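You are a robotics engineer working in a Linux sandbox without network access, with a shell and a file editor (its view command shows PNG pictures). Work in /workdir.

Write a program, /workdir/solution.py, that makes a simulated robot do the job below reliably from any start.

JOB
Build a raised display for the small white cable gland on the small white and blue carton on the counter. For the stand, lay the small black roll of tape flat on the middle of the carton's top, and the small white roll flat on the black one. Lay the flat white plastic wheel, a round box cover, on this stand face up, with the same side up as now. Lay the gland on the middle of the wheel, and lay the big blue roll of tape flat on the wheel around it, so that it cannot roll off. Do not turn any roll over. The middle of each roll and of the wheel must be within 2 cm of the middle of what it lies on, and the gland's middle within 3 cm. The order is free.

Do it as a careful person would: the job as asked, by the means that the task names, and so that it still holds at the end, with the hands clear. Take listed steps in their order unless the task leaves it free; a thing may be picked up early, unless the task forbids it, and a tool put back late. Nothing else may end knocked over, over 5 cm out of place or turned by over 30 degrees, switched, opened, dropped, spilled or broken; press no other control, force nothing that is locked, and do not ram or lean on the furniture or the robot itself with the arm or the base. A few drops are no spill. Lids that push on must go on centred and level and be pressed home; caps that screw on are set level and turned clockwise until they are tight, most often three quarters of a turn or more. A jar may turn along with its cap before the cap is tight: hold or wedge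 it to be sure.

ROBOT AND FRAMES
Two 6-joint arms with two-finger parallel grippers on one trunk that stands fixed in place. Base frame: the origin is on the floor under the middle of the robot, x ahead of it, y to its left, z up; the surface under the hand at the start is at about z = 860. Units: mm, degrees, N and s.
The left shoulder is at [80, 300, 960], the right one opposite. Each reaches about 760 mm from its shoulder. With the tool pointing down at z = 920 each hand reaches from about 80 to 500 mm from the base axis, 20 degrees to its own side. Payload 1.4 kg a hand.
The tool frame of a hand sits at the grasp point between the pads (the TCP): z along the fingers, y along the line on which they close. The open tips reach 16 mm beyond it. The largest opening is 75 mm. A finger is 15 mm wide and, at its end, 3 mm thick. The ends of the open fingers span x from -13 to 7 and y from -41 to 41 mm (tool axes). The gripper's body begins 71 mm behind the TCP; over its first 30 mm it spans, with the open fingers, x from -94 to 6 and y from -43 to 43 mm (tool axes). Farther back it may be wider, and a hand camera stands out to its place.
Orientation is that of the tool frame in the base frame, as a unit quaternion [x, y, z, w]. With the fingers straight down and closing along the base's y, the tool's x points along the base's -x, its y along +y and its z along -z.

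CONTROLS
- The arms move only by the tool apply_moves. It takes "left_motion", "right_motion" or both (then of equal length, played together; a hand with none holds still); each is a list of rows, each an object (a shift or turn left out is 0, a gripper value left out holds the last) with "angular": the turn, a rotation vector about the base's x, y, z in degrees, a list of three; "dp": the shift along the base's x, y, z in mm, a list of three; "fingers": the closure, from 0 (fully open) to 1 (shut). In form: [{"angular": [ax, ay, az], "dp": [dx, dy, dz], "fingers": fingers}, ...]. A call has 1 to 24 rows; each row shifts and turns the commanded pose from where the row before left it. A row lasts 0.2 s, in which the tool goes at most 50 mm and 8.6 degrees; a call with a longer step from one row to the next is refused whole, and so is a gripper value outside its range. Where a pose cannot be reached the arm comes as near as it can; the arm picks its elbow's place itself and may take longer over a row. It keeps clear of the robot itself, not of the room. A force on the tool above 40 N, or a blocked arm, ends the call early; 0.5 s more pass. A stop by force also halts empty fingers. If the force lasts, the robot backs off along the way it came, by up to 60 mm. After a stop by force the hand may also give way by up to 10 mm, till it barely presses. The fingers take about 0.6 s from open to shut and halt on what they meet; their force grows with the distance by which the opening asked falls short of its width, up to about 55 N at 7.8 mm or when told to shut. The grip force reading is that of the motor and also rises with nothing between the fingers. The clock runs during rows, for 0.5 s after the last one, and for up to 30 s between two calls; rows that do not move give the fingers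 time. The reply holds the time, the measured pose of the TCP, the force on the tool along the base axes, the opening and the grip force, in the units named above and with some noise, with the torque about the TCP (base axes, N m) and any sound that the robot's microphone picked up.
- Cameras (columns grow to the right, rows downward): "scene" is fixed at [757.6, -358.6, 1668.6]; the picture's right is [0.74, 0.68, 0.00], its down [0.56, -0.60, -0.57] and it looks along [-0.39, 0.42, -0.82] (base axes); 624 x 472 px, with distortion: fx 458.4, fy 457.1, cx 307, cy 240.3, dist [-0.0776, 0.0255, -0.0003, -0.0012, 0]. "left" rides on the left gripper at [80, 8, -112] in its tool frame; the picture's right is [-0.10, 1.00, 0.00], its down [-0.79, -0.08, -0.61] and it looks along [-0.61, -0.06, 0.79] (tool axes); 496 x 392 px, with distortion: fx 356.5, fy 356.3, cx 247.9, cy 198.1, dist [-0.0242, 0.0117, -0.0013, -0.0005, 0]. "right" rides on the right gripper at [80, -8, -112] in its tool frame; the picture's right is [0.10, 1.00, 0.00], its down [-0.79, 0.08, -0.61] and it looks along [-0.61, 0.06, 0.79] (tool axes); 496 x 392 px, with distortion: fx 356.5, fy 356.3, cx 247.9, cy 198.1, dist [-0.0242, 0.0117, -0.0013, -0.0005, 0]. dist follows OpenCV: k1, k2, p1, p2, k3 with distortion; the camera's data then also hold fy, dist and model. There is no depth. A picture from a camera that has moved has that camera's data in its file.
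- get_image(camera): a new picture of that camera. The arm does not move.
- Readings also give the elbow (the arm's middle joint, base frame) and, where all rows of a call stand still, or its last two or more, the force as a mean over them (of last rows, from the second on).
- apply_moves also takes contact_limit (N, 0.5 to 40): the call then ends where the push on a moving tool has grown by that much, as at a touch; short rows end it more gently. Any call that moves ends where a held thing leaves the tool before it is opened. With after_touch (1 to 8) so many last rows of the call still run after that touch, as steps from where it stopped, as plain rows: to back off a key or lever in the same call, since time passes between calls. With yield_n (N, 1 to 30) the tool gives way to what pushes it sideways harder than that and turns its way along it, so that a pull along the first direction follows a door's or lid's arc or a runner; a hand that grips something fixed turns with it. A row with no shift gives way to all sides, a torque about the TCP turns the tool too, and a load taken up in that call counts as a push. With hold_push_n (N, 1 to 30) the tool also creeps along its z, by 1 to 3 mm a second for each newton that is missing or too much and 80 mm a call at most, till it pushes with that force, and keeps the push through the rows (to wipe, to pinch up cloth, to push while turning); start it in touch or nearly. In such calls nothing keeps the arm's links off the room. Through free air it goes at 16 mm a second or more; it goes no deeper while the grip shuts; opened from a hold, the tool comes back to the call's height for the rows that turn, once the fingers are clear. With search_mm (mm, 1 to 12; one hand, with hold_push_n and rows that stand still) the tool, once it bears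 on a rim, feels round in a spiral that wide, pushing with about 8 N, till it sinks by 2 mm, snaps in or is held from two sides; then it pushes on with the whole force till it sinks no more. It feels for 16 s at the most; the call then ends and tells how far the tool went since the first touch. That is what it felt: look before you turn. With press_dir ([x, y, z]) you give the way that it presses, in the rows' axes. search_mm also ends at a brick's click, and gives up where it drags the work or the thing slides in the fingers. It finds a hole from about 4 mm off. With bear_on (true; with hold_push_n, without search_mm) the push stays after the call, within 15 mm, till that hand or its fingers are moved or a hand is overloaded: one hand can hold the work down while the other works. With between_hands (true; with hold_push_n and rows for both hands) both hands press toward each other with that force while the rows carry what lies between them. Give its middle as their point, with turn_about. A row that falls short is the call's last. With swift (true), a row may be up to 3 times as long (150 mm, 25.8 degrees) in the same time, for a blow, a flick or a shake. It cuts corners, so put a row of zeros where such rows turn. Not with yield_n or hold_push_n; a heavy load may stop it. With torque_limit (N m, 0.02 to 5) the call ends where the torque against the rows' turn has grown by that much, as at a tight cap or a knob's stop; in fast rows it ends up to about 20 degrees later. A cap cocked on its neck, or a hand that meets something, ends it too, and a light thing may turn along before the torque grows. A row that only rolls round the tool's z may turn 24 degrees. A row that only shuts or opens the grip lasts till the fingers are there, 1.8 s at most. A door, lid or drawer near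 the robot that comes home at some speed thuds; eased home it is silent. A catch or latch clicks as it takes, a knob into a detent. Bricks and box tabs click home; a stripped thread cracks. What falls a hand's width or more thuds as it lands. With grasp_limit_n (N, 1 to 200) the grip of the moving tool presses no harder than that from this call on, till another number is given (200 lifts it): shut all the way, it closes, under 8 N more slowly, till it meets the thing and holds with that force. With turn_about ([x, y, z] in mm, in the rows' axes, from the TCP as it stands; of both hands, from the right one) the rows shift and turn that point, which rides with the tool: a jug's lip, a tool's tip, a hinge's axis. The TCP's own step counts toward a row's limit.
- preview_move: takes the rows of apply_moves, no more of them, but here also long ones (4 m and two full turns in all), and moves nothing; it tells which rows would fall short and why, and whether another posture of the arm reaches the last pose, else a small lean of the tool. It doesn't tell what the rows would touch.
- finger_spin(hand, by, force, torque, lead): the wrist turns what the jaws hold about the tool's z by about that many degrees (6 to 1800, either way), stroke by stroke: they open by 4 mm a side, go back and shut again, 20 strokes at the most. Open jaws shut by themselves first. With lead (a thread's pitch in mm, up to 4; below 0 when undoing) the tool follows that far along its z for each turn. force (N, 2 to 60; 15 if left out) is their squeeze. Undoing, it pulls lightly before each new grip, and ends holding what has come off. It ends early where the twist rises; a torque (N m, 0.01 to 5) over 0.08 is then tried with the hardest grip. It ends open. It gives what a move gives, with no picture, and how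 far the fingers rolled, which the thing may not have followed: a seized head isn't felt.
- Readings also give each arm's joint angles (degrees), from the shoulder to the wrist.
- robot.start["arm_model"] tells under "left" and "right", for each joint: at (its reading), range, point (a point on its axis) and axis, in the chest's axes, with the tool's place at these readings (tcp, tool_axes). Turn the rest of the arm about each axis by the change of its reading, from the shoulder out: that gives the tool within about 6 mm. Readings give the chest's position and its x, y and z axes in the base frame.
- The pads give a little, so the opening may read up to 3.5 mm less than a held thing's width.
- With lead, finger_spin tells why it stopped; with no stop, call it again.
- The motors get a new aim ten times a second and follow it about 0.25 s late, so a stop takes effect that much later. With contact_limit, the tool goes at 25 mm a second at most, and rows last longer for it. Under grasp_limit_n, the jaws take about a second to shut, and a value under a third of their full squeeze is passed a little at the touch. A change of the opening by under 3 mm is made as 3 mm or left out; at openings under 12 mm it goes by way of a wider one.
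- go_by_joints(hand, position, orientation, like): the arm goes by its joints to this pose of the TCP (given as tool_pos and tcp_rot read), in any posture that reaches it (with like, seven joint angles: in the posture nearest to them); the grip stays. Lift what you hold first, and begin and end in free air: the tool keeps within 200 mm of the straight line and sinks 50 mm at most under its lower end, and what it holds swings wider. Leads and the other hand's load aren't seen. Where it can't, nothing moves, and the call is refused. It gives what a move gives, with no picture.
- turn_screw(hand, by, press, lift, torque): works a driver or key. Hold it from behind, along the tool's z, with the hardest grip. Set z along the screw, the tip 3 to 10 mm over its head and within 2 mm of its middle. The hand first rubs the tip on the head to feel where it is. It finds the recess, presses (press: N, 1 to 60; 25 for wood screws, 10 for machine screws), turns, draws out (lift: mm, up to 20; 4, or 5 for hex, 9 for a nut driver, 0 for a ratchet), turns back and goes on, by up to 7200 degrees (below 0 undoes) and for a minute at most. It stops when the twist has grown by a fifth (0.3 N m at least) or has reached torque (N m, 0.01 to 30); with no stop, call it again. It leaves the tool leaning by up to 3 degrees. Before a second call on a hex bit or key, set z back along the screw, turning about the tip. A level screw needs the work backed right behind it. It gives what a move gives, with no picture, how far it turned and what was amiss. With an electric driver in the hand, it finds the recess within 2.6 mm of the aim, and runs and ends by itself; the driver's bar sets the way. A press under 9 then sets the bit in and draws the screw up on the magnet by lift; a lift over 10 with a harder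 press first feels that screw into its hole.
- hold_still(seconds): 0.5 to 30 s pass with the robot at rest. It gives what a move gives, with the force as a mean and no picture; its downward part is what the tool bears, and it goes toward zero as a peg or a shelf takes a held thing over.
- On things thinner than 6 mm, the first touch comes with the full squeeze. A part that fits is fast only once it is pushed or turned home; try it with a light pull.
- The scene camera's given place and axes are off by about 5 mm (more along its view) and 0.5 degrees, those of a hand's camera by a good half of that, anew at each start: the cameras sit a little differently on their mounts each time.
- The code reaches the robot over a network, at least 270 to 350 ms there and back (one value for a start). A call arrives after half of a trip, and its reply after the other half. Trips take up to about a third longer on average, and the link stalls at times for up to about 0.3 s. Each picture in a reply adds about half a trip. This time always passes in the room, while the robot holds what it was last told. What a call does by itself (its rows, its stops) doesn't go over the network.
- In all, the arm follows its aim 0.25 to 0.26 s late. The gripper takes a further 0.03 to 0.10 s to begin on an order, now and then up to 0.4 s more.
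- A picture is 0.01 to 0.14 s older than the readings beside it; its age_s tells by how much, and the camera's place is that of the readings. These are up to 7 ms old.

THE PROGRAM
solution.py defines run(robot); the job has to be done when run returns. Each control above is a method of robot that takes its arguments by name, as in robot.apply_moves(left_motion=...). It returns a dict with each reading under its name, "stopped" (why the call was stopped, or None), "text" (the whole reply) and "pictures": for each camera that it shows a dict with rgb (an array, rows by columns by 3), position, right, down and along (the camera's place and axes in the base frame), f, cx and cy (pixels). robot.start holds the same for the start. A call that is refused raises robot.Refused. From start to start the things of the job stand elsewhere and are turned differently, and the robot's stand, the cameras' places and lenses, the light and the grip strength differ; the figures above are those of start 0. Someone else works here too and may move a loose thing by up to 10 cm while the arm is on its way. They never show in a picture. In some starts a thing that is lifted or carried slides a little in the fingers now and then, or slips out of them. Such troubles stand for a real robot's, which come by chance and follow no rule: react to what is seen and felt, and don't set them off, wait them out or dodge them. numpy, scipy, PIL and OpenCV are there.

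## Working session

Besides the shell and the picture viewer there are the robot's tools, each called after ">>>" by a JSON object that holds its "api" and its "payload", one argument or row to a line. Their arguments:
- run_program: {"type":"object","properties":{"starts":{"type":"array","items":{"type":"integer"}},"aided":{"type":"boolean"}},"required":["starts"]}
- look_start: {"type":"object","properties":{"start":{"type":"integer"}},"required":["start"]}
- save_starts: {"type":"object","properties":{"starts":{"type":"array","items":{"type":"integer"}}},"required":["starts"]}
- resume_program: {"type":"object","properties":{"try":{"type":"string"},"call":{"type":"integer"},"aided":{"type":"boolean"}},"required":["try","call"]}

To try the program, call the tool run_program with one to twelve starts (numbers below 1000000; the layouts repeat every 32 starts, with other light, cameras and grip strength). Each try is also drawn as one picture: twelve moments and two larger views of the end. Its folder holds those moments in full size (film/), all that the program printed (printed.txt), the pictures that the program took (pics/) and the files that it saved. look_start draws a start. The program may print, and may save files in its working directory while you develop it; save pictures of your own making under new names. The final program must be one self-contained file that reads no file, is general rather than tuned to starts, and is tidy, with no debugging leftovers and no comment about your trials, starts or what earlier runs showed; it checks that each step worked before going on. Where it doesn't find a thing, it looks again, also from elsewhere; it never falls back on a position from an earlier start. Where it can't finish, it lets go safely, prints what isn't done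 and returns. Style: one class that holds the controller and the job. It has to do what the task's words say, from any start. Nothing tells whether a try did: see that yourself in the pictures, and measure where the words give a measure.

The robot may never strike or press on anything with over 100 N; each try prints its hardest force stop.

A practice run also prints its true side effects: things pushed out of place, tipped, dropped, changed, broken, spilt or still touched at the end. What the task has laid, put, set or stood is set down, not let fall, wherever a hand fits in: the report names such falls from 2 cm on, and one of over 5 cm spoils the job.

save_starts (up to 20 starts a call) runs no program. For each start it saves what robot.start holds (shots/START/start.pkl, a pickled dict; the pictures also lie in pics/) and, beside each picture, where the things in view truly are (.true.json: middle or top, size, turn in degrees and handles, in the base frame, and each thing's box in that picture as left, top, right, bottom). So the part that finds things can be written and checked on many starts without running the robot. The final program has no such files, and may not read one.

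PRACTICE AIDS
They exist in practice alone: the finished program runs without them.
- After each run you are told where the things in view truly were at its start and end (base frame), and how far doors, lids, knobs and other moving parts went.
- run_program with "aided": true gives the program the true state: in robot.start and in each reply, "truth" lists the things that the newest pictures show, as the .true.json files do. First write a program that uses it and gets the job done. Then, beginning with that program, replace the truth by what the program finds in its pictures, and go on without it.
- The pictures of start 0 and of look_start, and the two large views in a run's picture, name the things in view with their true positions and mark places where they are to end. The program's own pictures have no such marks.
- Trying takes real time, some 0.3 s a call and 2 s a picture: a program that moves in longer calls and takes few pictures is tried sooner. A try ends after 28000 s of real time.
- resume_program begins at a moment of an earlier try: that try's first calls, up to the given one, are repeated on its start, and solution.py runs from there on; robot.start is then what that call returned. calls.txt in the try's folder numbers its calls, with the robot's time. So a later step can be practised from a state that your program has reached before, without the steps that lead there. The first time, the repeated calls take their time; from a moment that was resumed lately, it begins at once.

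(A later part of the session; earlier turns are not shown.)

```bash
cd /workdir; cat dev/b_see.py
```

```text
class DisplayBuilder:
    def __init__(self, robot):
        self.robot = robot
        self.reading, self.gap, self.command = {}, {}, {}
        self.slot = {'scene': np.arange(6)}
        for name, size in [(arm, len(ARM_SPREAD)) for arm in SIDE] + [(name, 6) for name in SEARCH_ORDER]:
            self.slot[name] = sum(map(len, self.slot.values())) + np.arange(size)
        spread = np.r_[SCENE_SPREAD, ARM_SPREAD, ARM_SPREAD, np.ones(6 * len(SEARCH_ORDER))]
        self.state, self.cover = np.zeros(len(spread)), np.diag(spread ** 2)
        self.things, self.obstacles, self.mounted, self.handled = {}, [], set(), set()
        self.calibrated = False
        self.take_readings(robot.start)
        self.command = dict(self.reading)

    # ---------------------------------------------------------------- what is believed

    def take_readings(self, reply):
        for arm in SIDE:
            pose = frame(reply[arm + '_tool_pos'], Rotation.from_quat(reply[arm + '_tcp_rot']).as_matrix())
            moved = norm(apart(pose, self.reading.get(arm, pose)) * [1, 1, 1, 3, 3, 3])
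            self.reading[arm], self.gap[arm] = pose, reply[arm + '_finger_gap']
            if moved > 1.0:
                play, kept = self.slot[arm][-6:], 0.97 * np.exp(-moved / 250.0)
                self.state[play] *= kept
                self.cover[play] *= kept
                self.cover[:, play] *= kept
                self.cover[play, play] += (1 - kept ** 2) * PLAY ** 2

    def hand(self, arm, state=None):
        return true_pose(arm, self.reading[arm], (self.state if state is None else state)[self.slot[arm]])

    def camera(self, view, state=None):
        error = (self.state if state is None else state)[self.slot[view.camera]]
        if view.camera == 'scene':
            return view.given @ nudge(np.eye(4), error)
        return self.hand(view.camera, state) @ nudge(inv(self.reading[view.camera]) @ view.given, error[19:25])

    def pose(self, name, state=None):
        """The pose of a thing, or that of a hand where an arm is named."""
        if name in SIDE:
            return self.hand(name, state)
        thing = self.things[name]
        pose = nudge(thing.pose, (self.state if state is None else state)[self.slot[name]])
        return self.hand(thing.holder, state) @ pose if thing.holder else pose

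    def middle(self, name):
        return self.pose(name)[:3, 3]

    def top(self, name):
        return self.middle(name)[2] + SHAPE[name].half

    def believe(self, name, pose, spread, holder=None):
        """Starts afresh on a thing's pose, which is given in the holder's tool frame if it is held."""
        slot = self.slot[name]
        self.things[name] = Record(pose=pose, holder=holder, sure=True)
        self.state[slot], self.cover[slot], self.cover[:, slot] = 0.0, 0.0, 0.0
        self.cover[slot, slot] = np.square(spread)

    def believe_lying(self, name, middle, heading, floor, spread):
        spin = {CARTON: spread, GLAND: 2.5 * spread, EDGE: 1.0}.get(name, 0.0)
        pose = frame([middle[0], middle[1], floor + SHAPE[name].half], turn(z=heading if spin else 0.0))
        self.believe(name, pose, [spread, 0.01 if name == EDGE else spread, 0.3, 0.1, 0.1, spin])

    def solids(self, *but):
        return [solid_of(name, self.pose(name)) for name in self.things if name not in but]

    def room_for(self, name, points):
        """How much room a thing would have beside others at these points, which lie just above a level surface."""
        floor, least = points[..., 2].min(), {CARTON: 35.0, GLAND: SHAPE[GLAND].half}.get(name, SHAPE[name].radius)
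        lying = [other for other in self.things if other != name and not self.things[other].holder]
        beside = [solid_of(other, self.pose(other), filled=name != GLAND) for other in lying
                  if 0 < self.top(other) - floor < 2 * SHAPE[other].half]
        below = [solid_of(other, self.pose(other), filled=True) for other in lying if -6 < self.top(other) - floor < 0]
        return np.where(distance(points, below) < 9.0, distance(points, beside) - least, -1e3)

    def screens(self, view, name):
        """All that can stand between a camera and a thing."""
        solids = self.solids(name, EDGE)
        for arm in SIDE:
            tool = self.hand(arm)
            solids += [('fingers', inv(tool), self.gap[arm]), ('box', inv(tool @ frame([-44, 0, -86])), (52, 62, 24))]
            if arm != view.camera:
                chain = [*links(arm, joints_for(arm, tool))[:4], carry(tool, np.array([-44.0, 0.0, -110.0]))]
                solids += [rod(start, end, 42.0) for start, end in zip(chain, chain[1:])]
                solids.append(rod(chain[-1], carry(tool, np.array([85.0, 8.0 * SIDE[arm], -115.0])), 12.0))
        return solids

    # ---------------------------------------------------------------- seeing

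    def visible(self, view, name, points):
        camera = self.camera(view)
        seen = inside(view, project(view, carry(inv(camera), points)))
        if name not in SIDE and seen.any():
            rays = camera[:3, 3] - points[seen]
            lengths = norm(rays, axis=1)[:, None]
            ways = np.minimum(np.geomspace(3.0, 700.0, 56), lengths - 30.0)
            along = points[seen][:, None] + (ways / lengths)[..., None] * rays[:, None]
            seen[seen] = (distance(along, self.screens(view, name)) > np.minimum(0.04 * ways - 1.0, 4.0)).all(1)
        return seen

    def model(self, view, name):
        """The edge and face points of a thing that this view should show, or None if they are too few."""
        pose = self.pose(name)
        eye = carry(inv(pose), self.camera(view)[:3, 3])
        spacing = 2.5 * norm(eye) / view.focal[0]
        if name in SIDE:
            ends = [(np.array(line) + [0, self.gap[name] / 2, 0]) * [1, side, 1]
                    for line in FINGER_LINES for side in (-1, 1)]
            curves, faces = [line_curve(*line, spacing) for line in ends], np.zeros((0, 3))
        else:
            curves, faces = outline(name, eye, spacing)
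        points, tangents = (np.vstack([curve[part] for curve in curves]) for part in (0, 1))
        index = np.repeat(np.arange(len(curves)), [len(curve[0]) for curve in curves])
        weights = np.array([curve[2] for curve in curves])[index]
        seen, plain = np.split(self.visible(view, name, carry(pose, np.vstack([points, faces]))), [len(points)])
        share = weights[seen].sum() / weights.sum()
        if seen.sum() < 14 or share < 0.2:
            return None
        return Record(points=points[seen], tangents=tangents[seen], weights=weights[seen], curves=index[seen],
                      faces=faces[plain], share=share)

    def relative(self, view, name):
        """A thing's pose in the camera's frame and how it changes with the state."""
        def seen(state):
            return inv(self.camera(view, state)) @ self.pose(name, state)

        pose, slope = seen(self.state), np.zeros((6, len(self.state)))
        for part in {view.camera, name, name in self.things and self.things[name].holder or name}:
            for index in self.slot[part]:
                state = self.state.copy()
                state[index] += 0.1
                slope[:, index] = apart(seen(state), pose) / 0.1
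        return pose, slope

    def fit(self, view, name):
        """Fits a thing to a view near its believed pose; gives the score and the updated belief, or None if hidden."""
        start, step, spans = self.state, None, (2.0, 1.5, 1.5)
        try:
            for _ in range(2):
                model = self.model(view, name)
                if model is None:
                    return None
                pose, slope = self.relative(view, name)
                jitter = np.hypot(0.3, 0.3 * norm(pose[:3, 3]) / view.focal[0])
                cover = slope @ self.cover @ slope.T + np.diag([jitter ** 2] * 3 + [0.1 ** 2] * 3)
                mean = slope @ (start - self.state)
                steps, pitch = likely_steps(view, model, pose, cover) if step is None else ([np.zeros(6)], 1.0)
                tries = [align(view, model, pose, step, mean, cover, (2 * pitch, 1.3 * pitch, *spans)) for step in steps]
                surprises = [(step - mean) @ np.linalg.solve(cover, step - mean) for step, _, _ in tries]
                best = np.argmax([found[2] - 0.004 * surprise for found, surprise in zip(tries, surprises)])
                step, information, support = tries[best]
                gain = self.cover @ slope.T
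                self.state = start + gain @ np.linalg.solve(cover, step - mean)
            colour = 1.0
            if len(model.faces) > 3:
                pixels = project(view, carry(nudge(pose, step), model.faces))
                colour = min(1.0, 1.25 * sample(view.colours[SHAPE[name].colour], pixels).mean())
            shrink = gain @ np.linalg.solve(np.eye(6) + information @ cover, information) @ gain.T
            score = support * colour - 0.01 * max(surprises[best] - 20.0, 0.0)
            return Record(score=score, share=model.share, state=self.state, cover=self.cover - (shrink + shrink.T) / 2)
        finally:
            self.state = start

    def plan_view(self, view, image, height):
        """An image as seen from above on the level plane at this height, and the cells that it covers."""
        points = np.dstack([PLAN_X, PLAN_Y, np.full(PLAN_X.shape, height)])
        pixels = project(view, carry(inv(self.camera(view)), points))
        covered = cv2.erode(inside(view, pixels).astype(np.uint8), np.ones((3, 3))) > 0
        return sample(image, pixels), covered

    def candidates(self, view, name, floor):
        """Places and headings at which the thing's outline from above matches the view best."""
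        shape = SHAPE[name]
        height = floor + shape.half * (1 if name == GLAND else 2)
        channels, covered = self.plan_view(view, view.channels, height)
        if covered.sum() < 500:
            return []
        field = edge_field(edge_tensor(channels, covered)) * covered[..., None]
        field = cv2.GaussianBlur(field, (0, 0), 0.7)
        colour = self.plan_view(view, view.colours[shape.colour], height)[0]
        curves, faces = outline(name, np.array([0.1, 0.0, 3000.0]), 3.0)
        points, tangents = (np.vstack([curve[part] for curve in curves]) for part in (0, 1))
        reach = int((abs(points[:, :2]).max() + 20.0) / CELL)

        def spread_over(image, places, values):
            kernel = np.zeros((2 * reach + 1, 2 * reach + 1), np.float32)
            cells = np.round(places[:, :2] / CELL).astype(int) + reach
            np.add.at(kernel, (cells[:, 1], cells[:, 0]), values / len(places))
            return cv2.filter2D(image, -1, kernel, borderType=cv2.BORDER_CONSTANT)

        headings = {CARTON: range(0, 180, 5), GLAND: range(0, 180, 10), EDGE: np.arange(-6, 6.1, 0.75)}.get(name, [0])
        scores = []
        for heading in headings:
            axes = turn(z=heading).T
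            normals = -doubled(tangents @ axes)
            edges = sum(spread_over(field[..., part], points @ axes, normals[:, part]) for part in (0, 1))
            scores.append(edges * spread_over(colour, faces @ axes, 1.0) ** 2)
            if name == GLAND:
                around = [faces + [0, 17, 0], faces - [0, 17, 0], circle(3, 0, 6) + [44, 0, 0], circle(3, 0, 6) - [44, 0, 0]]
                whiteness = [spread_over(channels[..., 1], patch @ axes, 1.0) for patch in [faces] + around]
                scores[-1] *= np.clip((whiteness[0] - np.max(whiteness[1:], axis=0) - 0.02) / 0.03, 0, 1)
        best, score = np.argmax(scores, axis=0), np.max(scores, axis=0)
        if name == EDGE:
            score *= (abs(PLAN_Y) < CELL) & (PLAN_X > 260) & (PLAN_X < 560)
        else:
            cells = np.dstack([PLAN_X, PLAN_Y, np.full(PLAN_X.shape, floor + 3.0)])[::2, ::2]
            free = self.room_for(name, cells) > -6.0
            score *= cv2.resize(free.astype(np.uint8), score.shape[::-1], interpolation=cv2.INTER_NEAREST)
        found = []
        while len(found) < 3 and score.max() > max([0.06] + [0.55 * f[0] for f in found]):
            cell = np.unravel_index(score.argmax(), score.shape)
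            found.append((score[cell], (PLAN_X[cell], PLAN_Y[cell]), headings[best[cell]]))
            score[np.hypot(PLAN_X - PLAN_X[cell], PLAN_Y - PLAN_Y[cell]) < 14] = 0
        return [(place, heading, floor) for _, place, heading in found]

    def adopt(self, view, name, places, least):
        """Tries a thing at other places and keeps the best of them if it scores at least that much."""
        kept = self.things.get(name), self.state, self.cover
        best, merit = None, 0.0
        for (place, heading, floor), flip in product(places, (0, 180) if name == GLAND else (0,)):
            self.state, self.cover = kept[1].copy(), kept[2].copy()
            self.believe_lying(name, place, heading + flip, floor, 3.0)
            fit = self.fit(view, name)
            if fit and fit.share > 0.4 and fit.score > least and fit.score * fit.share ** 0.3 > merit:
                best, merit = (self.things[name], fit.state, fit.cover), fit.score * fit.share ** 0.3
        self.things[name], self.state, self.cover = best or kept
        if self.things[name] is None:
            del self.things[name]
        return best is not None

    def find(self, view, name, least):
        """Searches a view for a thing: on the counter and, once it has been handled, on the stand too."""
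        floors = {COUNTER}
        if name in self.handled:
            floors |= {round(self.top(base)) for base in BASE_OF.values() if base != name and base in self.things
                       and not self.things[base].holder and self.top(base) > COUNTER + 40}
        if not self.adopt(view, name, [place for floor in floors for place in self.candidates(view, name, floor)], least):
            return False
        if name == EDGE:
            self.cover[self.slot[EDGE][0], self.slot[EDGE][0]] += 12.0 ** 2
        return True

    def follow(self, view, name):
        """Updates a thing's pose from a view. Tells whether it was seen, and notes if it should have been."""
        thing, fit = self.things[name], self.fit(view, name)
        if name == EDGE and self.camera(view)[0, 3] < self.middle(EDGE)[0] + 10.0:
            return False
        if name == GLAND and fit and not thing.holder and view.camera in SIDE:
            pose = self.pose(name)
            here = pose[:3, 3], bearing(pose[:, 0]), pose[2, 3] - SHAPE[name].half
            if self.adopt(view, name, [here], max(fit.score + 0.08, GOOD_FIT)):
                return True
        if fit and fit.score > GOOD_FIT + 0.2 * (1 - fit.share):
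            self.state, self.cover, thing.sure = fit.state, fit.cover, True
            return True
        if fit and fit.share > 0.5 and name != EDGE:
            thing.sure = False
        if not thing.sure and not thing.holder:
            return self.find(view, name, max(GOOD_FIT, fit.score if fit else 0.0) + 0.1)
        return False

    def look(self, camera):
        """Takes a picture and learns from it all that it shows. The view's `seen` names those things."""
        view = make_view(camera, self.robot.get_image(camera=camera)['pictures'][camera])
        if camera in SIDE and camera not in self.mounted and self.gap[camera] > OPEN - 3:
            fit = self.fit(view, camera)
            if fit and fit.score > 0.6:
                self.state, self.cover = fit.state, fit.cover
                self.mounted.add(camera)
        first = {name: self.fit(view, name) for name in self.things if name != EDGE}
        order = sorted(first, key=lambda name: -first[name].score * first[name].share ** 0.5 if first[name] else 0)
        view.seen = {name for name in order + [EDGE] if name in self.things and self.follow(view, name)}
        for name in SEARCH_ORDER:
            if name not in self.things and (EDGE in self.things or name == EDGE):
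                view.seen |= {name} if self.find(view, name, GOOD_FIT + (0.0 if name == GLAND else 0.1)) else set()
        return view

    def map_obstacles(self, view):
        """Takes the dark patches on the counter that no known thing explains for boxes to keep clear of."""
        dark, covered = self.plan_view(view, view.colours['dark'], COUNTER + 20.0)
        dark = (dark > 0.5) & covered & (PLAN_X > self.middle(EDGE)[0] + 15.0)
        for name in self.things.keys() - {EDGE}:
            shape = SHAPE[name]
            rims = np.vstack([circle(shape.radius + 8.0, end * shape.half, 16) for end in (-1, 1)])
            pixels = project(view, carry(inv(self.camera(view)) @ self.pose(name), rims))
            covering = cv2.fillConvexPoly(np.zeros(view.size[::-1], np.uint8), cv2.convexHull(pixels.astype(np.int32)), 1)
            dark &= self.plan_view(view, covering, COUNTER + 20.0)[0] == 0
        dark = cv2.morphologyEx(dark.astype(np.uint8), cv2.MORPH_CLOSE, np.ones((7, 7)))
        self.obstacles = []
        for contour in cv2.findContours(dark, cv2.RETR_EXTERNAL, cv2.CHAIN_APPROX_SIMPLE)[0]:
            centre, size, angle = cv2.minAreaRect(contour)
            place = np.r_[np.array(centre) * CELL + [PLAN_X[0, 0], PLAN_Y[0, 0]], COUNTER]
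            if cv2.contourArea(contour) * CELL ** 2 > 800 and self.visible(view, EDGE, place[None] + 20.0 * UP)[0]:
                half = np.array(size) * CELL / 2
                self.obstacles.append(('box', inv(frame(place, turn(z=angle))), (*half, np.clip(half.min(), 25.0, 70.0))))
```

```bash
cd /workdir; cat dev/c_act.py
```

```text
    # ---------------------------------------------------------------- moving

    def held_by(self, arm):
        return next((name for name, thing in self.things.items() if thing.holder == arm), None)

    def grip_on(self, name):
        """The pose of a held thing in the tool frame."""
        return nudge(self.things[name].pose, self.state[self.slot[name]])

    def aim(self, arm, pose, rounds=3):
        """The pose to be read when the tool truly is at this one."""
        reading = pose
        for _ in range(rounds):
            reading = nudge(reading, apart(pose, true_pose(arm, reading, self.state[self.slot[arm]])))
        return reading

    def within_reach(self, arm, pose):
        """The pose, drawn in towards the shoulder and leant as far as the joints demand."""
        inward = -towards(bearing(pose[:3, 3] - shoulder(arm)))
        for _ in range(60):
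            joints = joints_for(arm, self.aim(arm, pose, 2))
            if joints[2] > JOINT_LOW[2] + 2:
                break
            pose = shifted(pose, 3.0 * inward)
        if joint_room(joints) >= 0:
            return pose
        return true_pose(arm, links(arm, np.clip(joints, JOINT_LOW, JOINT_HIGH))[-1], self.state[self.slot[arm]])

    def rows_along(self, arm, commands):
        steps = [apart(after, before) for before, after in zip([self.command[arm]] + commands, commands)]
        return [{'dp': step[:3].tolist(), 'angular': step[3:].tolist()} for step in steps]

    def play(self, arm, commands, gap=None, **options):
        """Runs through the commanded poses, and fails if the arm is stopped or loses what it holds."""
        rows = self.rows_along(arm, commands + commands[-1:])
        if gap is not None:
            rows[0]['fingers'] = float(np.clip(1 - gap / OPEN, 0, 1))
        for first in range(0, len(rows), 24):
            reply = self.robot.apply_moves(**{arm + '_motion': rows[first:first + 24]}, **options)
            self.take_readings(reply)
            self.command[arm] = commands[min(first + 23, len(commands) - 1)]
            name, cut = self.held_by(arm), reply['stopped'] or 'out of reach' in reply['text']
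            if cut:
                self.command[arm] = self.reading[arm]
            if name and self.gap[arm] < GRIP[name].held[0]:
                self.lose(name)
            if cut:
                raise RuntimeError(f"the {arm} arm stopped short: {reply['stopped'] or 'out of reach'}")

    def lose(self, name):
        del self.things[name]
        raise RuntimeError(f'the {name} slipped out of the fingers')

    def steer(self, arm, command, speed, **options):
        """Moves the commanded pose in a straight line, by at most `speed` mm a row."""
        start = self.command[arm]
        step = apart(command, start)
        count = int(max(norm(step[:3]) / speed, norm(step[3:]) / 4.0)) + 1
        self.play(arm, [nudge(start, step * part) for part in np.arange(1, count + 1) / count], **options)

    def glide(self, arm, pose, speed=10.0):
        """A short straight move that carries the arm's present lag along."""
        lead = np.clip(apart(self.command[arm], self.reading[arm]), *LEAD_LIMITS)
        self.steer(arm, nudge(self.aim(arm, pose), lead), speed)

    def rise(self, arm, height, speed=10.0):
        self.steer(arm, self.aim(arm, self.within_reach(arm, shifted(self.hand(arm), height * UP))), speed)

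    def settle(self, arm, pose, tolerance=1.2, tries=6, axes=np.ones(6)):
        """Works against the joints' friction till the tool is at the pose; gives the distance that is left."""
        goal, before = self.aim(arm, pose), None
        for attempt in range(tries + 1):
            error = apart(goal, self.reading[arm]) * axes
            if attempt == tries or (abs(error[:3]).max() < tolerance and norm(error[3:]) < tolerance):
                return norm(error[:3])
            stuck = before is not None and norm(error - before) < 0.3 * norm(error)
            lead = apart(self.command[arm], goal) + (1.3 if stuck else 0.75) * error
            command = nudge(goal, np.clip(lead, *LEAD_LIMITS))
            if joint_room(joints_for(arm, command)) < -4:
                return norm(error[:3])
            self.steer(arm, command, 6.0)
            before = error

    def set_fingers(self, arm, gap, **options):
        self.play(arm, [self.command[arm]] * 4, gap, **options)

    def clearance(self, arm, poses, gap, touched=(), load=None):
        """Per tool pose, the room between the arm and all else. Fingers and load may touch the named things."""
        held = load and load[0]
        others = self.solids(held, *touched) + self.obstacles
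        near = np.vstack([(FINGER_POINTS + [0, gap / 2, 0]) * [1, side, 1] for side in (-1, 1)])
        if held:
            shape = SHAPE[held]
            rim = circle(shape.radius, -shape.half, 20) * [1, shape.half / shape.radius if held == GLAND else 1, 1]
            near = np.vstack([near, carry(load[1], np.vstack([rim, rim * [0.5, 0.5, 1]]))])
        balls, radii = [], np.r_[HAND_BALLS[:, 3], 42.0, 42.0, 38.0, 36.0]
        for pose in poses:
            _, elbow, knuckle, wrist, _ = links(arm, joints_for(arm, pose))
            balls.append(np.vstack([carry(pose, HAND_BALLS[:, :3] * [1, SIDE[arm], 1]), wrist, knuckle,
                                    0.75 * knuckle + 0.25 * elbow, (knuckle + elbow) / 2]))
        room = distance(np.array(balls), self.solids(held) + self.obstacles + [TRUNK]) - radii
        return np.minimum(room.min(1), distance(np.array([carry(pose, near) for pose in poses]), others).min(1))

    def swing(self, arm, start, end):
        """Commanded poses that take the joints evenly from one to the other."""
        first, last = joints_for(arm, start), joints_for(arm, end)
        count = 1
        while True:
            poses = [links(arm, joints)[-1] for joints in np.linspace(first, last, count + 1)]
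            steps = np.array([apart(after, before) for before, after in zip(poses, poses[1:])])
            longest = max(norm(steps[:, :3], axis=1).max() / 28.0, norm(steps[:, 3:], axis=1).max() / 6.0)
            if longest <= 1:
                return poses[1:]
            count = max(count + 1, int(count * longest))

    def travel(self, arm, goal, gap=None):
        """Goes to a pose, over all that is in the way."""
        start, name = self.hand(arm), self.held_by(arm)
        load = name and (name, self.grip_on(name))
        upper, error = max(start[2, 3], goal[2, 3]), self.state[self.slot[arm]]
        best, margin = None, -np.inf
        for level in (None, *(upper + extra for extra in (0, 25, 50, 80, 110, 150))):
            vias = [self.within_reach(arm, shifted(end, (level - end[2, 3]) * UP)) for end in (start, goal)
                    if level and level > end[2, 3] + 5]
            stops = [self.command[arm]] + [self.aim(arm, pose) for pose in vias + [goal]]
            legs = [self.swing(arm, first, last) for first, last in zip(stops, stops[1:])]
            path = [start] + [true_pose(arm, command, error) for leg in legs for command in leg]
            room = self.clearance(arm, path, max(self.gap[arm], gap or 0), load=load)
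            ends = [end_room - 3 + 0.25 * np.array([norm(pose[:3, 3] - end[:3, 3]) for pose in path])
                    for end, end_room in ((start, room[0]), (goal, room[-1]))]
            spare = (room - np.minimum(np.minimum(*ends), 28.0)).min()
            if spare > margin + 2:
                best, margin = [command for leg in legs for command in leg + leg[-1:]], spare
            if margin >= 0:
                break
        self.play(arm, best, gap)

    def park(self, arm):
        home = links(arm, PARK)[-1]
        if norm(apart(home, self.reading[arm])) > 30:
            self.travel(arm, true_pose(arm, home, self.state[self.slot[arm]]))

    # ---------------------------------------------------------------- planning

    def strain(self, arm, poses, gap, touched=(), load=None):
        """The cost of using these tool poses; infinite where one is out of reach or collides."""
        if min(joint_room(joints_for(arm, pose)) for pose in poses) < -14:
            return np.inf
        slack = min(joint_room(joints_for(arm, self.aim(arm, pose, 1))) for pose in poses)
        room = self.clearance(arm, poses, gap, touched, load).min() if slack > 0 else -1.0
        return 0.25 * max(12.0 - slack, 0) + 0.4 * max(14.0 - room, 0) if room > 2.5 else np.inf

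    def support_of(self, name):
        floor = self.middle(name)[2] - SHAPE[name].half
        return next((other for other in self.things if other != name and abs(self.top(other) - floor) < 3), EDGE)

    def grips(self, arm, name, pose):
        """Ways to take a thing that lies at this pose: (cost, kind of grip, tool pose in the thing's frame)."""
        shape, ahead = SHAPE[name], bearing(pose[:3, 3] - shoulder(arm))
        if name == WHEEL:
            for heading, pitch, around, roll in product(range(-75, 76, 15), (8, 15, 22, 30), range(-30, 31, 10), (-90, 90)):
                if abs(heading - around) <= 45 and abs(heading - ahead) <= 50 and heading * roll <= 0:
                    axes = attitude(heading, pitch, roll)
                    pad = pose[:3, 3] - 47.0 * towards(around) + 0.35 * pitch * UP
                    cost = 0.1 * pitch + 0.02 * abs(heading - around) + 0.02 * abs(heading - ahead)
                    yield cost, (pitch, roll, heading - around), inv(pose) @ frame(pad - 8.0 * axes[:, 2], axes)
            return
        headings = ahead + np.array([0, 8, -8, 18, -18, 30, -30, 45, -45, 60, -60])
        if name == GLAND:
            headings = bearing(pose[:, 0]) + np.array([0, 12, -12, 180, 192, 168])
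        for heading, pitch in product(headings, (15, 20, 25, 29, 32, 35, 37, 39, 42, 45, 50, 56, 64, 75)):
            sin, cos = np.sin(np.radians(pitch)), np.cos(np.radians(pitch))
            axes, tip = attitude(heading, pitch), max(16 * sin + 3 * cos, 9 * sin + 7 * cos)
            cost = 0.12 * abs(pitch - 45) + 0.03 * abs((heading - ahead + 180) % 360 - 180)
            if name == BLUE:
                low = np.interp(pitch, (20, 38), (12.0, 6.0))
                along = ((2 * shape.half - low - tip + 8.0 / cos) * cos / sin - 16.0) / 2
                ways = [(along, side * (shape.radius + shape.bore) / 2) for side in (-1, 1)] if pitch > 18 else []
            else:
                low, ways = 4.5, [(-6.0, 0.0), (8.0, 0.0)][:2 if name == GLAND else 1]
                cost += 3.0 * abs(axes[:, 1] @ pose[:3, 0]) / 0.2 if name == GLAND else 0.0
            for along, across in ways:
                tcp = pose[:3, 3] + along * towards(heading) + across * axes[:, 1] + (low + tip - shape.half) * UP
                yield cost + 0.5 * (name == GLAND and along > 0), (pitch, along, across), inv(pose) @ frame(tcp, axes)

    def way_out(self, name, tool):
        """The poses by which the open hand leaves a thing; it comes to it the other way round."""
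        if name == WHEEL:
            tool = shifted(tool, -36.0 * towards(bearing(tool[:, 2])))
            return [tool, shifted(tool, HOVER * UP)]
        return [shifted(tool, 0.7 * HOVER * UP)]

    def grip_cost(self, arm, name, tool, support):
        poses = [tool] + self.way_out(name, tool)
        if name == WHEEL:
            return self.strain(arm, poses, GRIP[name].opening, [name]) + self.strain(arm, [tool], 24.0, [name])
        return self.strain(arm, poses, GRIP[name].opening, [support] + [name] * (name != BLUE))

    def laying_pose(self, arm, name, grip, spot, style):
        """The tool pose at which a thing, held like this, comes down on a spot."""
        (veer, lean, lift, short), shape = style, SHAPE[name]
        ahead, level = bearing(spot - shoulder(arm)), inv(grip)
        height = shape.half + lift + 0.8 * shape.radius * abs(np.sin(np.radians(lean)))
        axes = turn(z=ahead + veer) @ turn(y=-lean) @ turn(z=-bearing(level[:, 2]))
        return frame(spot + height * UP - short * towards(ahead), axes) @ level

    def best_laying(self, arm, name, grip, spot, base):
        """The cost and the style (veer, lean, height of release, way short of the spot) of the best way to lay it."""
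        best, most = (np.inf, None), GRIP[name].lean
        gap = min(OPEN, np.mean(GRIP[name].held) + GRIP[name].release)
        styles = product((0, 8, -8, 18, -18, 30, -30, 45, -45), range(-min(most, 6), most + 1, 3),
                         (0.0, 4.0, 8.0) if name == GLAND else (0.0,), (0.0,) if name == GLAND else (0.0, 5.0))
        for cost, style in sorted((np.abs(style) @ [0.03, 0.45, 0.5, 0.5], style) for style in styles):
            if cost >= best[0]:
                break
            tool = self.laying_pose(arm, name, grip, spot, style)
            poses = [tool, shifted(tool, 0.7 * HOVER * UP)] + self.way_out(name, tool)[:name == WHEEL]
            cost += self.strain(arm, poses, gap, [base], (name, grip))
            best = (cost, style) if cost < best[0] else best
        return best

    def place_for(self, name):
        """The spot on the stand where a thing belongs."""
        return np.r_[self.middle(BLUE if name == GLAND else BASE_OF[name])[:2], self.top(BASE_OF[name])]

    def ways_to_move(self, name, spot, base, arms=SIDE, known=None):
        """Grips by which one arm takes a thing from where it lies to a spot, cheapest first: (cost, arm, grip)."""
        pose, support, ways = self.pose(name), self.support_of(name), []
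        known = {} if known is None else known
        options = sorted(((cost, arm, kind, tool) for arm in arms for cost, kind, tool in self.grips(arm, name, pose)),
                         key=lambda option: option[0])
        for cost, arm, kind, tool in options:
            if ways and name != WHEEL and cost >= min(way[0] for way in ways):
                break
            if known.get((arm, kind), 0.0) < np.inf:
                cost += self.grip_cost(arm, name, pose @ tool, support)
                if cost < np.inf and (arm, kind) not in known:
                    known[arm, kind] = self.best_laying(arm, name, inv(tool), spot, base)[0]
                if cost + known.get((arm, kind), 0.0) < np.inf:
                    ways.append((cost + known[arm, kind], arm, tool))
        return sorted(ways, key=lambda way: way[0])

    def suppose(self, name, place, question):
        """Answers a question as if the thing lay at this place on the counter, pointing away from the robot."""
        kept = self.things[name], self.state.copy(), self.cover.copy()
        self.believe_lying(name, place, 0.0, COUNTER, 1.0)
        try:
            return question()
        finally:
            self.things[name], self.state, self.cover = kept

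    def plan(self, name):
        """The arm and the grip for a thing's next move, and a spot on the counter if it has to go there first."""
        goal, known = self.place_for(name), {}
        ways = self.ways_to_move(name, goal, BASE_OF[name], known=known)
        best = (*ways[0], None) if ways else (np.inf,)
        if best[0] > DETOUR + 5 and not (ways and name in self.handled):
            edge, radius, direct = self.middle(EDGE)[0], SHAPE[name].radius, best[0]
            spots = np.array([(edge + radius + x, y, COUNTER + 3.0)
                              for x, y in product((20, 55, 100, 160), range(-330, 331, 30))])
            room = np.minimum(self.room_for(name, spots), distance(spots, self.obstacles) - radius)
            for spot in sorted(spots[room > 22.0] - 3.0 * UP, key=lambda spot: abs(spot[1]) + 0.3 * spot[0])[:40]:
                onward = self.suppose(name, spot, lambda: self.ways_to_move(name, goal, BASE_OF[name], known=known))
                there = self.ways_to_move(name, spot, EDGE) if onward and DETOUR + onward[0][0] < best[0] else []
                if there and DETOUR + onward[0][0] + there[0][0] < best[0]:
                    best = (DETOUR + onward[0][0] + there[0][0], *there[0][1:], spot)
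                if best[0] < min(direct, DETOUR + 14):
                    break
        if best[0] == np.inf:
            raise RuntimeError(f'no way was found to move the {name}')
        return best[1:]

    def plan_pinch(self):
        """(cost, arm, grip) of the best pinch on the wheel's overhanging rim that keeps clear of the robot itself."""
        for cost, arm, tool in self.ways_to_move(WHEEL, self.place_for(WHEEL), BASE_OF[WHEEL])[:25]:
            pinch = self.pose(WHEEL) @ tool
            before, above = self.way_out(WHEEL, pinch)
            high = joints_for(arm, self.aim(arm, shifted(above, 70.0 * UP)))
            path = [links(arm, joints)[-1] for joints in np.linspace(joints_for(arm, self.command[arm]), high, 9)[1:]]
            path += [self.aim(arm, shifted(pose, [-4.0, 0.0, -7.0])) for pose in (above, before, pinch)]
            if 'fall short' not in self.robot.preview_move(**{arm + '_motion': self.rows_along(arm, path)})['text']:
                return cost, arm, tool
        return np.inf, None, None

    def inset(self):
        """How far the wheel's middle lies inside the counter's edge."""
        return carry(inv(self.pose(EDGE)), self.middle(WHEEL))[0]

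    def hook_pose(self, wheel, heading, pitch):
        """The tool pose with both fingertips just above the counter and against the far rim of a wheel at this place."""
        axes = attitude(heading, pitch)
        reach = np.sqrt(SHAPE[WHEEL].radius ** 2 - GRIP[WHEEL].opening ** 2 / 4) + 3.0
        height = COUNTER + 1.0 - (FINGER_POINTS @ axes[2]).min()
        return frame(np.r_[(wheel + reach * towards(heading))[:2], height], axes)

    def plan_pull(self):
        """The arm, heading and pitch with which to draw the wheel to the counter's edge."""
        wheel, best = self.middle(WHEEL), (np.inf,)
        for heading in (0, 12, -12, 24, -24, 36, -36, 50, -50, 62, -62):
            end = wheel - (self.inset() - WHEEL_INSET) / np.cos(np.radians(heading)) * towards(heading)
            path = np.linspace(wheel, end, 8)
            room = np.minimum(self.room_for(WHEEL, path), distance(path, self.obstacles) - SHAPE[WHEEL].radius)
            if 0.1 * abs(heading) > best[0] - 5 or room[1:].min() < min(room[0], 5.0):
                continue
            pulls = []
            for arm, pitch in product(SIDE, (80, 72, 64, 56, 48, 42)):
                poses = [self.hook_pose(place, heading, pitch) for place in (wheel + 11.0 * towards(heading), *path[3::2])]
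                poses += [shifted(pose, HOVER * UP) for pose in (poses[0], poses[-1])]
                cost = self.strain(arm, poses, GRIP[WHEEL].opening, [WHEEL, EDGE]) + 0.1 * (80 - pitch + abs(heading))
                pulls.append((cost + 0.02 * abs(bearing(wheel - shoulder(arm)) - heading), arm, heading, pitch))
            if min(pulls)[0] < best[0]:
                best = min(best, (min(pulls)[0] + self.suppose(WHEEL, end, self.plan_pinch)[0], *min(pulls)[1:]))
        if best[0] == np.inf:
            raise RuntimeError("no way was found to draw the wheel to the counter's edge")
        return best[1:]
```

```bash
cd /workdir; cat dev/d_job.py; cat dev/z_dbg.py
```

```text
    # ---------------------------------------------------------------- looking around

    def peer(self, arm, point, headings=None):
        """Looks at a point of the counter with a hand's camera, from well above everything."""
        ahead = bearing(point - shoulder(arm))
        for (away, pitch), heading in product(((170, 65), (200, 55), (260, 48), (330, 42), (220, 75)),
                                              headings or (ahead, ahead + 25, ahead - 25)):
            axes = attitude(heading, pitch)
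            pose = frame(np.r_[point[:2], COUNTER] - away * axes[:, 2], axes)
            if joint_room(joints_for(arm, self.aim(arm, pose))) > 3 and self.clearance(arm, [pose], OPEN)[0] > 45:
                self.travel(arm, pose, OPEN)
                self.look(arm)
                return

    def missing(self):
        return [name for name in SEARCH_ORDER if name not in self.things or not self.things[name].sure]

    def calibrate(self):
        """Shows each hand's camera the things and the counter's edge, which teaches the filter that arm's errors."""
        for arm in SIDE:
            plain = [self.middle(name) for name in (BLACK, WHITE, BLUE) if name in self.things]
            for point in sorted(plain, key=lambda point: norm(point - shoulder(arm)))[:2]:
                self.peer(arm, point)
            if CARTON in self.things:
                self.peer(arm, self.middle(CARTON))
            if EDGE in self.things:
                y = self.middle(WHEEL)[1] if WHEEL in self.things else 0.0
                self.peer(arm, np.array([self.middle(EDGE)[0] + 55.0, y, COUNTER]), [-90 * SIDE[arm], -80 * SIDE[arm]])
            self.park(arm)

    def survey(self):
        """Looks from above with the arms out of the way, then with the hands' cameras for whatever isn't seen."""
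        for arm in SIDE:
            self.park(arm)
        view = self.look('scene')
        if EDGE in self.things:
            self.map_obstacles(view)
        if not self.calibrated:
            self.calibrated = True
            self.calibrate()
        edge = self.middle(EDGE)[0] if EDGE in self.things else 400.0
        points = [self.middle(name) for name in self.missing() if name in self.things]
        points += [np.array([edge + x, y, COUNTER]) for y in (160, 330, 0, -160, -330) for x in (220, 70, 340)]
        for point in points:
            if not self.missing():
                break
            arm, other = ('left', 'right') if point[1] >= 0 else ('right', 'left')
            self.park(other)
            self.peer(arm, point)
        for arm in SIDE:
            self.park(arm)
        for name in self.missing():
            self.things.pop(name, None)

    def confirm(self, arm, name, planned):
        """Looks at the thing under the hand; gives the motion that takes its planned pose to where it is seen."""
        if name not in self.look(arm).seen and name not in self.look('scene').seen:
            self.things[name].sure = False
            raise RuntimeError(f"the {name} wasn't seen under the hand")
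        now = self.pose(name)
        spin = (bearing(now[:, 0]) - bearing(planned[:, 0]) + 90.0) % 180.0 - 90.0
        if norm(now[:3, 3] - planned[:3, 3]) > 14.0 or abs(spin) > 15.0:
            raise RuntimeError(f"the {name} wasn't where it had been seen")
        return frame(now[:3, 3], turn(z=spin)) @ frame(-planned[:3, 3])

    # ---------------------------------------------------------------- handling

    def go_exactly(self, arm, pose, speed=8.0, **options):
        self.glide(arm, pose, speed)
        return self.settle(arm, pose, **options)

    def hover(self, arm, pose, height, gap=None):
        above = self.within_reach(arm, shifted(pose, height * UP))
        self.travel(arm, above, gap)
        self.settle(arm, above, tolerance=2.5, tries=3)

    def leave(self, arm, name):
        """Takes the open hand away from a thing."""
        if name == WHEEL:
            tool = self.hand(arm)
            self.glide(arm, shifted(tool, -48.0 * towards(bearing(tool[:, 2]))), 6.0)
        self.rise(arm, 30.0, 6.0)
        self.rise(arm, 30.0)

    def squeezed(self, arm, name):
        """The pose in the tool frame that a thing takes as the pads close on it."""
        grip, pad = inv(self.hand(arm)) @ self.pose(name), np.array([0.0, 0.0, 8.0])
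        axis = grip[:3, 0 if name == GLAND else 2]
        wanted = axis * ([0, 1, 0] if name == WHEEL else [1, 0, 1])
        grip = frame(pad, turn(*np.degrees(np.cross(axis, wanted / norm(wanted))))) @ frame(-pad) @ grip
        grip[1, 3] = np.sign(grip[1, 3]) * (SHAPE[name].radius - self.gap[arm] / 2 - 1.0) if name == BLUE else 0.0
        return grip

    def pick(self, arm, name, grip):
        """Takes a thing, checks that it is held and lifts it. Gives the tool pose at which it was taken."""
        planned, how = self.pose(name), GRIP[name]
        start = self.way_out(name, planned @ grip)[0] if name == WHEEL else planned @ grip
        self.hover(arm, start, HOVER + (10.0 if name == WHEEL else 0.0), how.opening)
        tool = self.confirm(arm, name, planned) @ planned @ grip
        if name == WHEEL:
            self.go_exactly(arm, self.way_out(name, tool)[0], tolerance=2.0)
            tool = self.confirm(arm, name, planned) @ planned @ grip
        else:
            self.go_exactly(arm, shifted(tool, (2 * SHAPE[name].half - 2.0) * UP))
        self.handled.add(name)
        try:
            if self.go_exactly(arm, tool, 6.0) > 7.0:
                raise RuntimeError(f"the fingers didn't get round the {name}")
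            self.set_fingers(arm, 0.0, grasp_limit_n=how.force)
            if not how.held[0] < self.gap[arm] < how.held[1]:
                raise RuntimeError(f"the fingers didn't close on the {name}")
        except RuntimeError:
            self.set_fingers(arm, how.opening)
            self.believe_lying(name, self.middle(name), bearing(self.pose(name)[:, 0]), planned[2, 3] - SHAPE[name].half, 6.0)
            self.leave(arm, name)
            raise
        self.believe(name, self.squeezed(arm, name), [2.0, 1.0, 2.0, 2.0, 2.0, 2.0], arm)
        self.rise(arm, 45.0, 7.0)
        return tool

    def check_load(self, arm, name, cameras):
        """Measures how the thing sits in the fingers, since it may have slid; names all that was seen meanwhile."""
        slot, seen = self.slot[name], set()
        for slide in (2.0, 6.0):
            self.cover[slot, slot] += np.square(slide * np.array([1.0, 0.2, 1.0, 0.7, 1.5, 0.7]))
            for camera in cameras:
                seen |= self.look(camera).seen
            if name in seen:
                break
        return seen

    def release(self, arm, name, floor):
        pose = self.pose(name)
        self.believe_lying(name, pose[:3, 3], bearing(pose[:, 0]), floor, 3.0)
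        self.set_fingers(arm, min(OPEN, self.gap[arm] + GRIP[name].release))
        self.leave(arm, name)
        self.look(arm)

    def lay(self, arm, name, spot=None):
        """Sets the held thing down in its place on the stand, or on a given spot of the counter."""
        base = BASE_OF[name] if spot is None else EDGE
        high, low = (42.0, 29.0) if name == GLAND and spot is None else (30.0, 11.0)

        def target():
            return self.place_for(name) if spot is None else spot

        def tool_pose():
            return self.laying_pose(arm, name, self.grip_on(name), target(), style)

        ready = False
        for attempt in range(4):
            style = self.best_laying(arm, name, self.grip_on(name), target(), base)[1]
            if style is None:
                raise RuntimeError(f"the {name} can't be set down the way it is held")
            if ready and norm(apart(shifted(tool_pose(), high * UP), self.hand(arm))[:2]) < 25.0:
                break
            self.hover(arm, tool_pose(), high + 15.0 * (attempt > 0 and not ready))
            seen = self.check_load(arm, name, (arm, 'scene'))
            ready = spot is not None or (self.things[base].sure and bool(seen & {base, BASE_OF.get(base), CARTON}))
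        else:
            raise RuntimeError(f"the {base} wasn't seen under the {name}")
        self.go_exactly(arm, self.within_reach(arm, shifted(tool_pose(), low * UP)))
        self.check_load(arm, name, (arm,))
        if not self.things[base].sure or norm(apart(tool_pose(), self.hand(arm))[:2]) > 20.0:
            raise RuntimeError(f"the {base} wasn't where it had been seen")
        tool = tool_pose()
        for height in (low, low / 2) if name == GLAND else (low / 2,):
            self.go_exactly(arm, self.within_reach(arm, shifted(tool, height * UP)), 5.0, tolerance=1.5, tries=4)
        self.go_exactly(arm, shifted(tool, -0.5 * UP), 3.0, tolerance=1.5, tries=2, axes=np.eye(6)[2])
        self.release(arm, name, target()[2])

    def pull_wheel(self):
        """Draws the wheel to the counter's edge, till its rim stands out far enough to be pinched."""
        arm, heading, pitch = self.plan_pull()
        planned, back = self.pose(WHEEL), towards(heading)
        self.hover(arm, self.hook_pose(planned[:3, 3] + 11.0 * back, heading, pitch), HOVER, GRIP[WHEEL].opening)
        self.confirm(arm, WHEEL, planned)
        tool = self.hook_pose(self.middle(WHEEL) + 11.0 * back, heading, pitch)
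        try:
            self.go_exactly(arm, shifted(tool, 9.0 * UP), tolerance=2.0, tries=3)
            self.go_exactly(arm, tool, 4.0, axes=np.eye(6)[2])
            hooked = self.middle(WHEEL)
            for _ in range(10):
                left = (self.inset() - WHEEL_INSET) / back[0]
                if left < 2.5:
                    break
                start, tool = self.hand(arm), self.hook_pose(hooked - back * (left - 12 if left > 22 else left), heading, pitch)
                step = apart(tool, start)
                count = int(norm(step[:2]) / 14.0) + 1
                for part in np.arange(1, count + 1) / count:
                    self.glide(arm, frame(np.r_[start[:2, 3] + part * step[:2], tool[2, 3]], tool[:3, :3]), 5.0)
                now = self.hand(arm)[:3, 3] - self.hook_pose(np.zeros(3), heading, pitch)[:3, 3]
                self.believe_lying(WHEEL, self.middle(WHEEL) + back * min((now - hooked) @ back, 0.0), 0.0, COUNTER, 4.0)
                if WHEEL not in self.look(arm).seen and WHEEL not in self.look('scene').seen:
                    raise RuntimeError("the wheel wasn't seen at the fingers")
                hooked = self.middle(WHEEL)
                hooked = hooked + back * np.clip((now - hooked) @ back, -5.0, 5.0)
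                if (now - hooked) @ back < -8.0:
                    raise RuntimeError("the wheel didn't follow the fingers")
        finally:
            self.steer(arm, self.aim(arm, shifted(self.hand(arm), 10.0 * back + 4.0 * UP)), 5.0)
            self.rise(arm, 50.0)
            self.believe_lying(WHEEL, self.middle(WHEEL), 0.0, COUNTER, 2.5)
        self.look(arm)

    def advance(self, name):
        """Makes the next move towards having the thing in its place."""
        if name != WHEEL:
            arm, grip, spot = self.plan(name)
        elif self.support_of(WHEEL) == EDGE and self.inset() > WHEEL_INSET + 6.0:
            return self.pull_wheel()
        else:
            (_, arm, grip), spot = self.plan_pinch(), None
            if arm is None:
                raise RuntimeError('no way was found to pinch the wheel')
        floor = self.top(self.support_of(name))
        taken = self.pick(arm, name, grip)
        try:
            self.lay(arm, name, spot)
        except RuntimeError:
            if self.held_by(arm):
                self.hover(arm, taken, HOVER)
                self.go_exactly(arm, taken, 5.0, tolerance=2.0, tries=3)
                self.release(arm, name, floor)
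            raise

    # ---------------------------------------------------------------- the job

    def offset(self, name):
        """How far a thing's middle is from that of its base; infinite if it doesn't lie on it."""
        base = BASE_OF[name]
        if name not in self.things or base not in self.things or self.things[name].holder:
            return np.inf
        if abs(self.middle(name)[2] - SHAPE[name].half - self.top(base)) > 3.0:
            return np.inf
        return norm((self.middle(name) - self.middle(base))[:2])

    def undone(self):
        """The things that aren't in place, lowest first. The top one is held to a closer measure."""
        placed = [name for name in BASE_OF if self.offset(name) < np.inf]
        limits = {name: 30.0 if name == GLAND else 15.0 if placed[-1:] == [name] else 20.0 for name in BASE_OF}
        return [name for name in BASE_OF if self.offset(name) > limits[name]]

    def clear_hands(self):
        for arm in SIDE:
            if self.hand(arm)[2, 3] < COUNTER + 130.0 and not self.held_by(arm):
                self.rise(arm, COUNTER + 140.0 - self.hand(arm)[2, 3], 15.0)

    def build(self):
        setbacks = 0
        for _ in range(30):
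            try:
                self.clear_hands()
                self.survey()
                todo = self.undone()
                if not todo or setbacks >= 8:
                    break
                lost = [name for name in self.missing() if name in (EDGE, todo[0], BASE_OF[todo[0]])]
                if lost:
                    setbacks += 3
                    raise RuntimeError(f"the {lost[0]} wasn't found")
                if any(BASE_OF[name] == todo[0] and self.offset(name) < np.inf for name in BASE_OF):
                    break
                self.advance(todo[0])
            except (RuntimeError, self.robot.Refused) as trouble:
                setbacks += 1
                print(f'Setback: {trouble}.')
        for name in self.undone():
            print(f'Not done: the {name} is not in its place on the {BASE_OF[name]}.')
        if not self.undone():
            print('Done. Off the middle: ' + ', '.join(f'{name} {self.offset(name):.0f} mm' for name in BASE_OF) + '.')


def run(robot):
    DisplayBuilder(robot).build()


import pickle, time, copy, traceback
np.set_printoptions(precision=1, suppress=True, linewidth=220)
SHORT = {CARTON: 'ca', BLACK: 'bk', WHITE: 'wt', WHEEL: 'wh', BLUE: 'bu', GLAND: 'gl', EDGE: 'ed', 'left': 'fi', 'right': 'fi'}
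class Tap:
    def __init__(s, r): s.r = r; s.start = r.start; s.Refused = r.Refused; s.last = None; s.t = 0; s.calls = 0; s.truth = r.start.get('truth')
    def __getattr__(s, k):
        def f(**kw):
            o = getattr(s.r, k)(**kw); s.calls += 1; s.t = o.get('time_s', s.t)
            if k == 'get_image': s.last = o['pictures'][kw['camera']]; s.truth = o.get('truth')
            if k == 'preview_move' and 'fall short' in o['text']: print('    preview:', o['text'][:160].replace('\n', ' '))
            if k == 'apply_moves':
                odd = [l for l in o['text'].split('\n') if not l.startswith(('left_', 'right_', 'chest', 'time_s')) and 'joints allow' not in l and 'so far' not in l]
                if odd: print('    !!', s.calls, odd)
            return o
        return f
class Debug(DisplayBuilder):
    log = []; fits = {}
    def true_of(s, n):
        T = s.robot.truth
        if not T or n == EDGE: return None
        key = {CARTON: 'network plug box', BLUE: 'masking tape', WHEEL: 'white junction box cover', GLAND: 'cable gland'}.get(n, 'insulating tape')
        c = [np.array(t['centre'], float) for t in T if t['name'] == key]
        if not c: return None
        c = min(c, key=lambda c: norm(c - s.middle(n)))
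        nut = [np.array(t['centre'], float) for t in T if t['name'] == 'gland nut']
        if n == GLAND and nut: c = c + (nut[0] - c) * 7.5 / 30
        return c
    def fit(s, view, name):
        f = super().fit(view, name); s.fits[name] = f and (f.score, f.share); return f
    def follow(s, view, name):
        s.before = name; f0 = DisplayBuilder.fit(s, view, name) if False else None
        r = super().follow(view, name); s.done[name] = s.fits.get(name); return r
    def look(s, camera):
        s.done = {}; pre = copy.deepcopy({k: v for k, v in s.__dict__.items() if k not in ('robot', 'done')}); t0 = time.process_time()
        v = super().look(camera)
        s.log.append((camera, s.robot.last, pre, s.robot.truth)); out = []
        for n in SEARCH_ORDER:
            f = s.done.get(n) or (s.fits.get(n) if n in v.seen else None)
            if f or n in v.seen:
                t = s.true_of(n) if n in s.things else None
                out.append(SHORT[n] + ('+' if n in v.seen else '-') + (f'{f[0]:.2f}/{f[1]:.1f}'.replace('0.', '.') if f else '') + ('' if t is None or n not in v.seen else '(%.0f,%.0f,%.0f)' % tuple(s.middle(n) - t)))
        print(f'  #{len(s.log)-1} c{s.robot.calls} {camera[0]}', *out, f'{time.process_time()-t0:.1f}s'); return v
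    def settle(s, arm, pose, **k):
        c = s.robot.calls; e0 = apart(s.hand(arm), pose)[:3]; r = super().settle(arm, pose, **k)
        print(f'     settle z{pose[2,3]:.0f} {e0} n{s.robot.calls-c} {apart(s.hand(arm), pose)} lead{apart(s.command[arm], s.reading[arm])[:3]}'); return r
    def pick(s, arm, name, grip):
        T = s.pose(name) @ grip; print(f'PICK c{s.robot.calls} t{s.robot.t:.0f} {name} {arm} at {s.middle(name)} h{bearing(T[:,2]):.0f} p{-np.degrees(np.arcsin(T[2,2])):.0f}')
        r = super().pick(arm, name, grip); print('     gap', s.gap[arm], 'grip', s.grip_on(name)[:3, 3]); return r
    def check_load(s, arm, name, cameras):
        r = super().check_load(arm, name, cameras); print('     load', s.gap[arm], s.state[s.slot[name]], 'sd', np.sqrt(np.diag(s.cover)[s.slot[name]])); return r
    def release(s, arm, name, floor):
        T = s.hand(arm); print(f'RELEASE c{s.robot.calls} {name} at {s.middle(name)} h{bearing(T[:,2]):.0f} p{-np.degrees(np.arcsin(T[2,2])):.0f}'); super().release(arm, name, floor)
    def plan_pull(s):
        r = super().plan_pull(); print(f'PULL c{s.robot.calls}', r, 'inset %.0f' % s.inset(), 'edge', s.middle(EDGE), bearing(s.pose(EDGE)[:, 0])); return r
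    def plan_pinch(s):
        r = super().plan_pinch(); print('   pinch', r[:2], 'inset %.0f' % s.inset()); return r
    def map_obstacles(s, v):
        super().map_obstacles(v); print('   obst', [(inv(o[1])[:2, 3].astype(int).tolist(), np.array(o[2]).astype(int).tolist()) for o in s.obstacles])
def run(robot):
    b = Debug(Tap(robot))
    try: b.build()
    except Exception: traceback.print_exc(); print(traceback.format_exc()[-600:])
    finally:
        plain = lambda pre: {**pre, 'things': {n: vars(t) for n, t in pre['things'].items()}}
        pickle.dump([(c, p, plain(pre), t) for c, p, pre, t in b.log], open('log.pkl', 'wb'))
        print('end t%.0f calls %d cpu %.0f' % (b.robot.t, b.robot.calls, time.process_time()))
```

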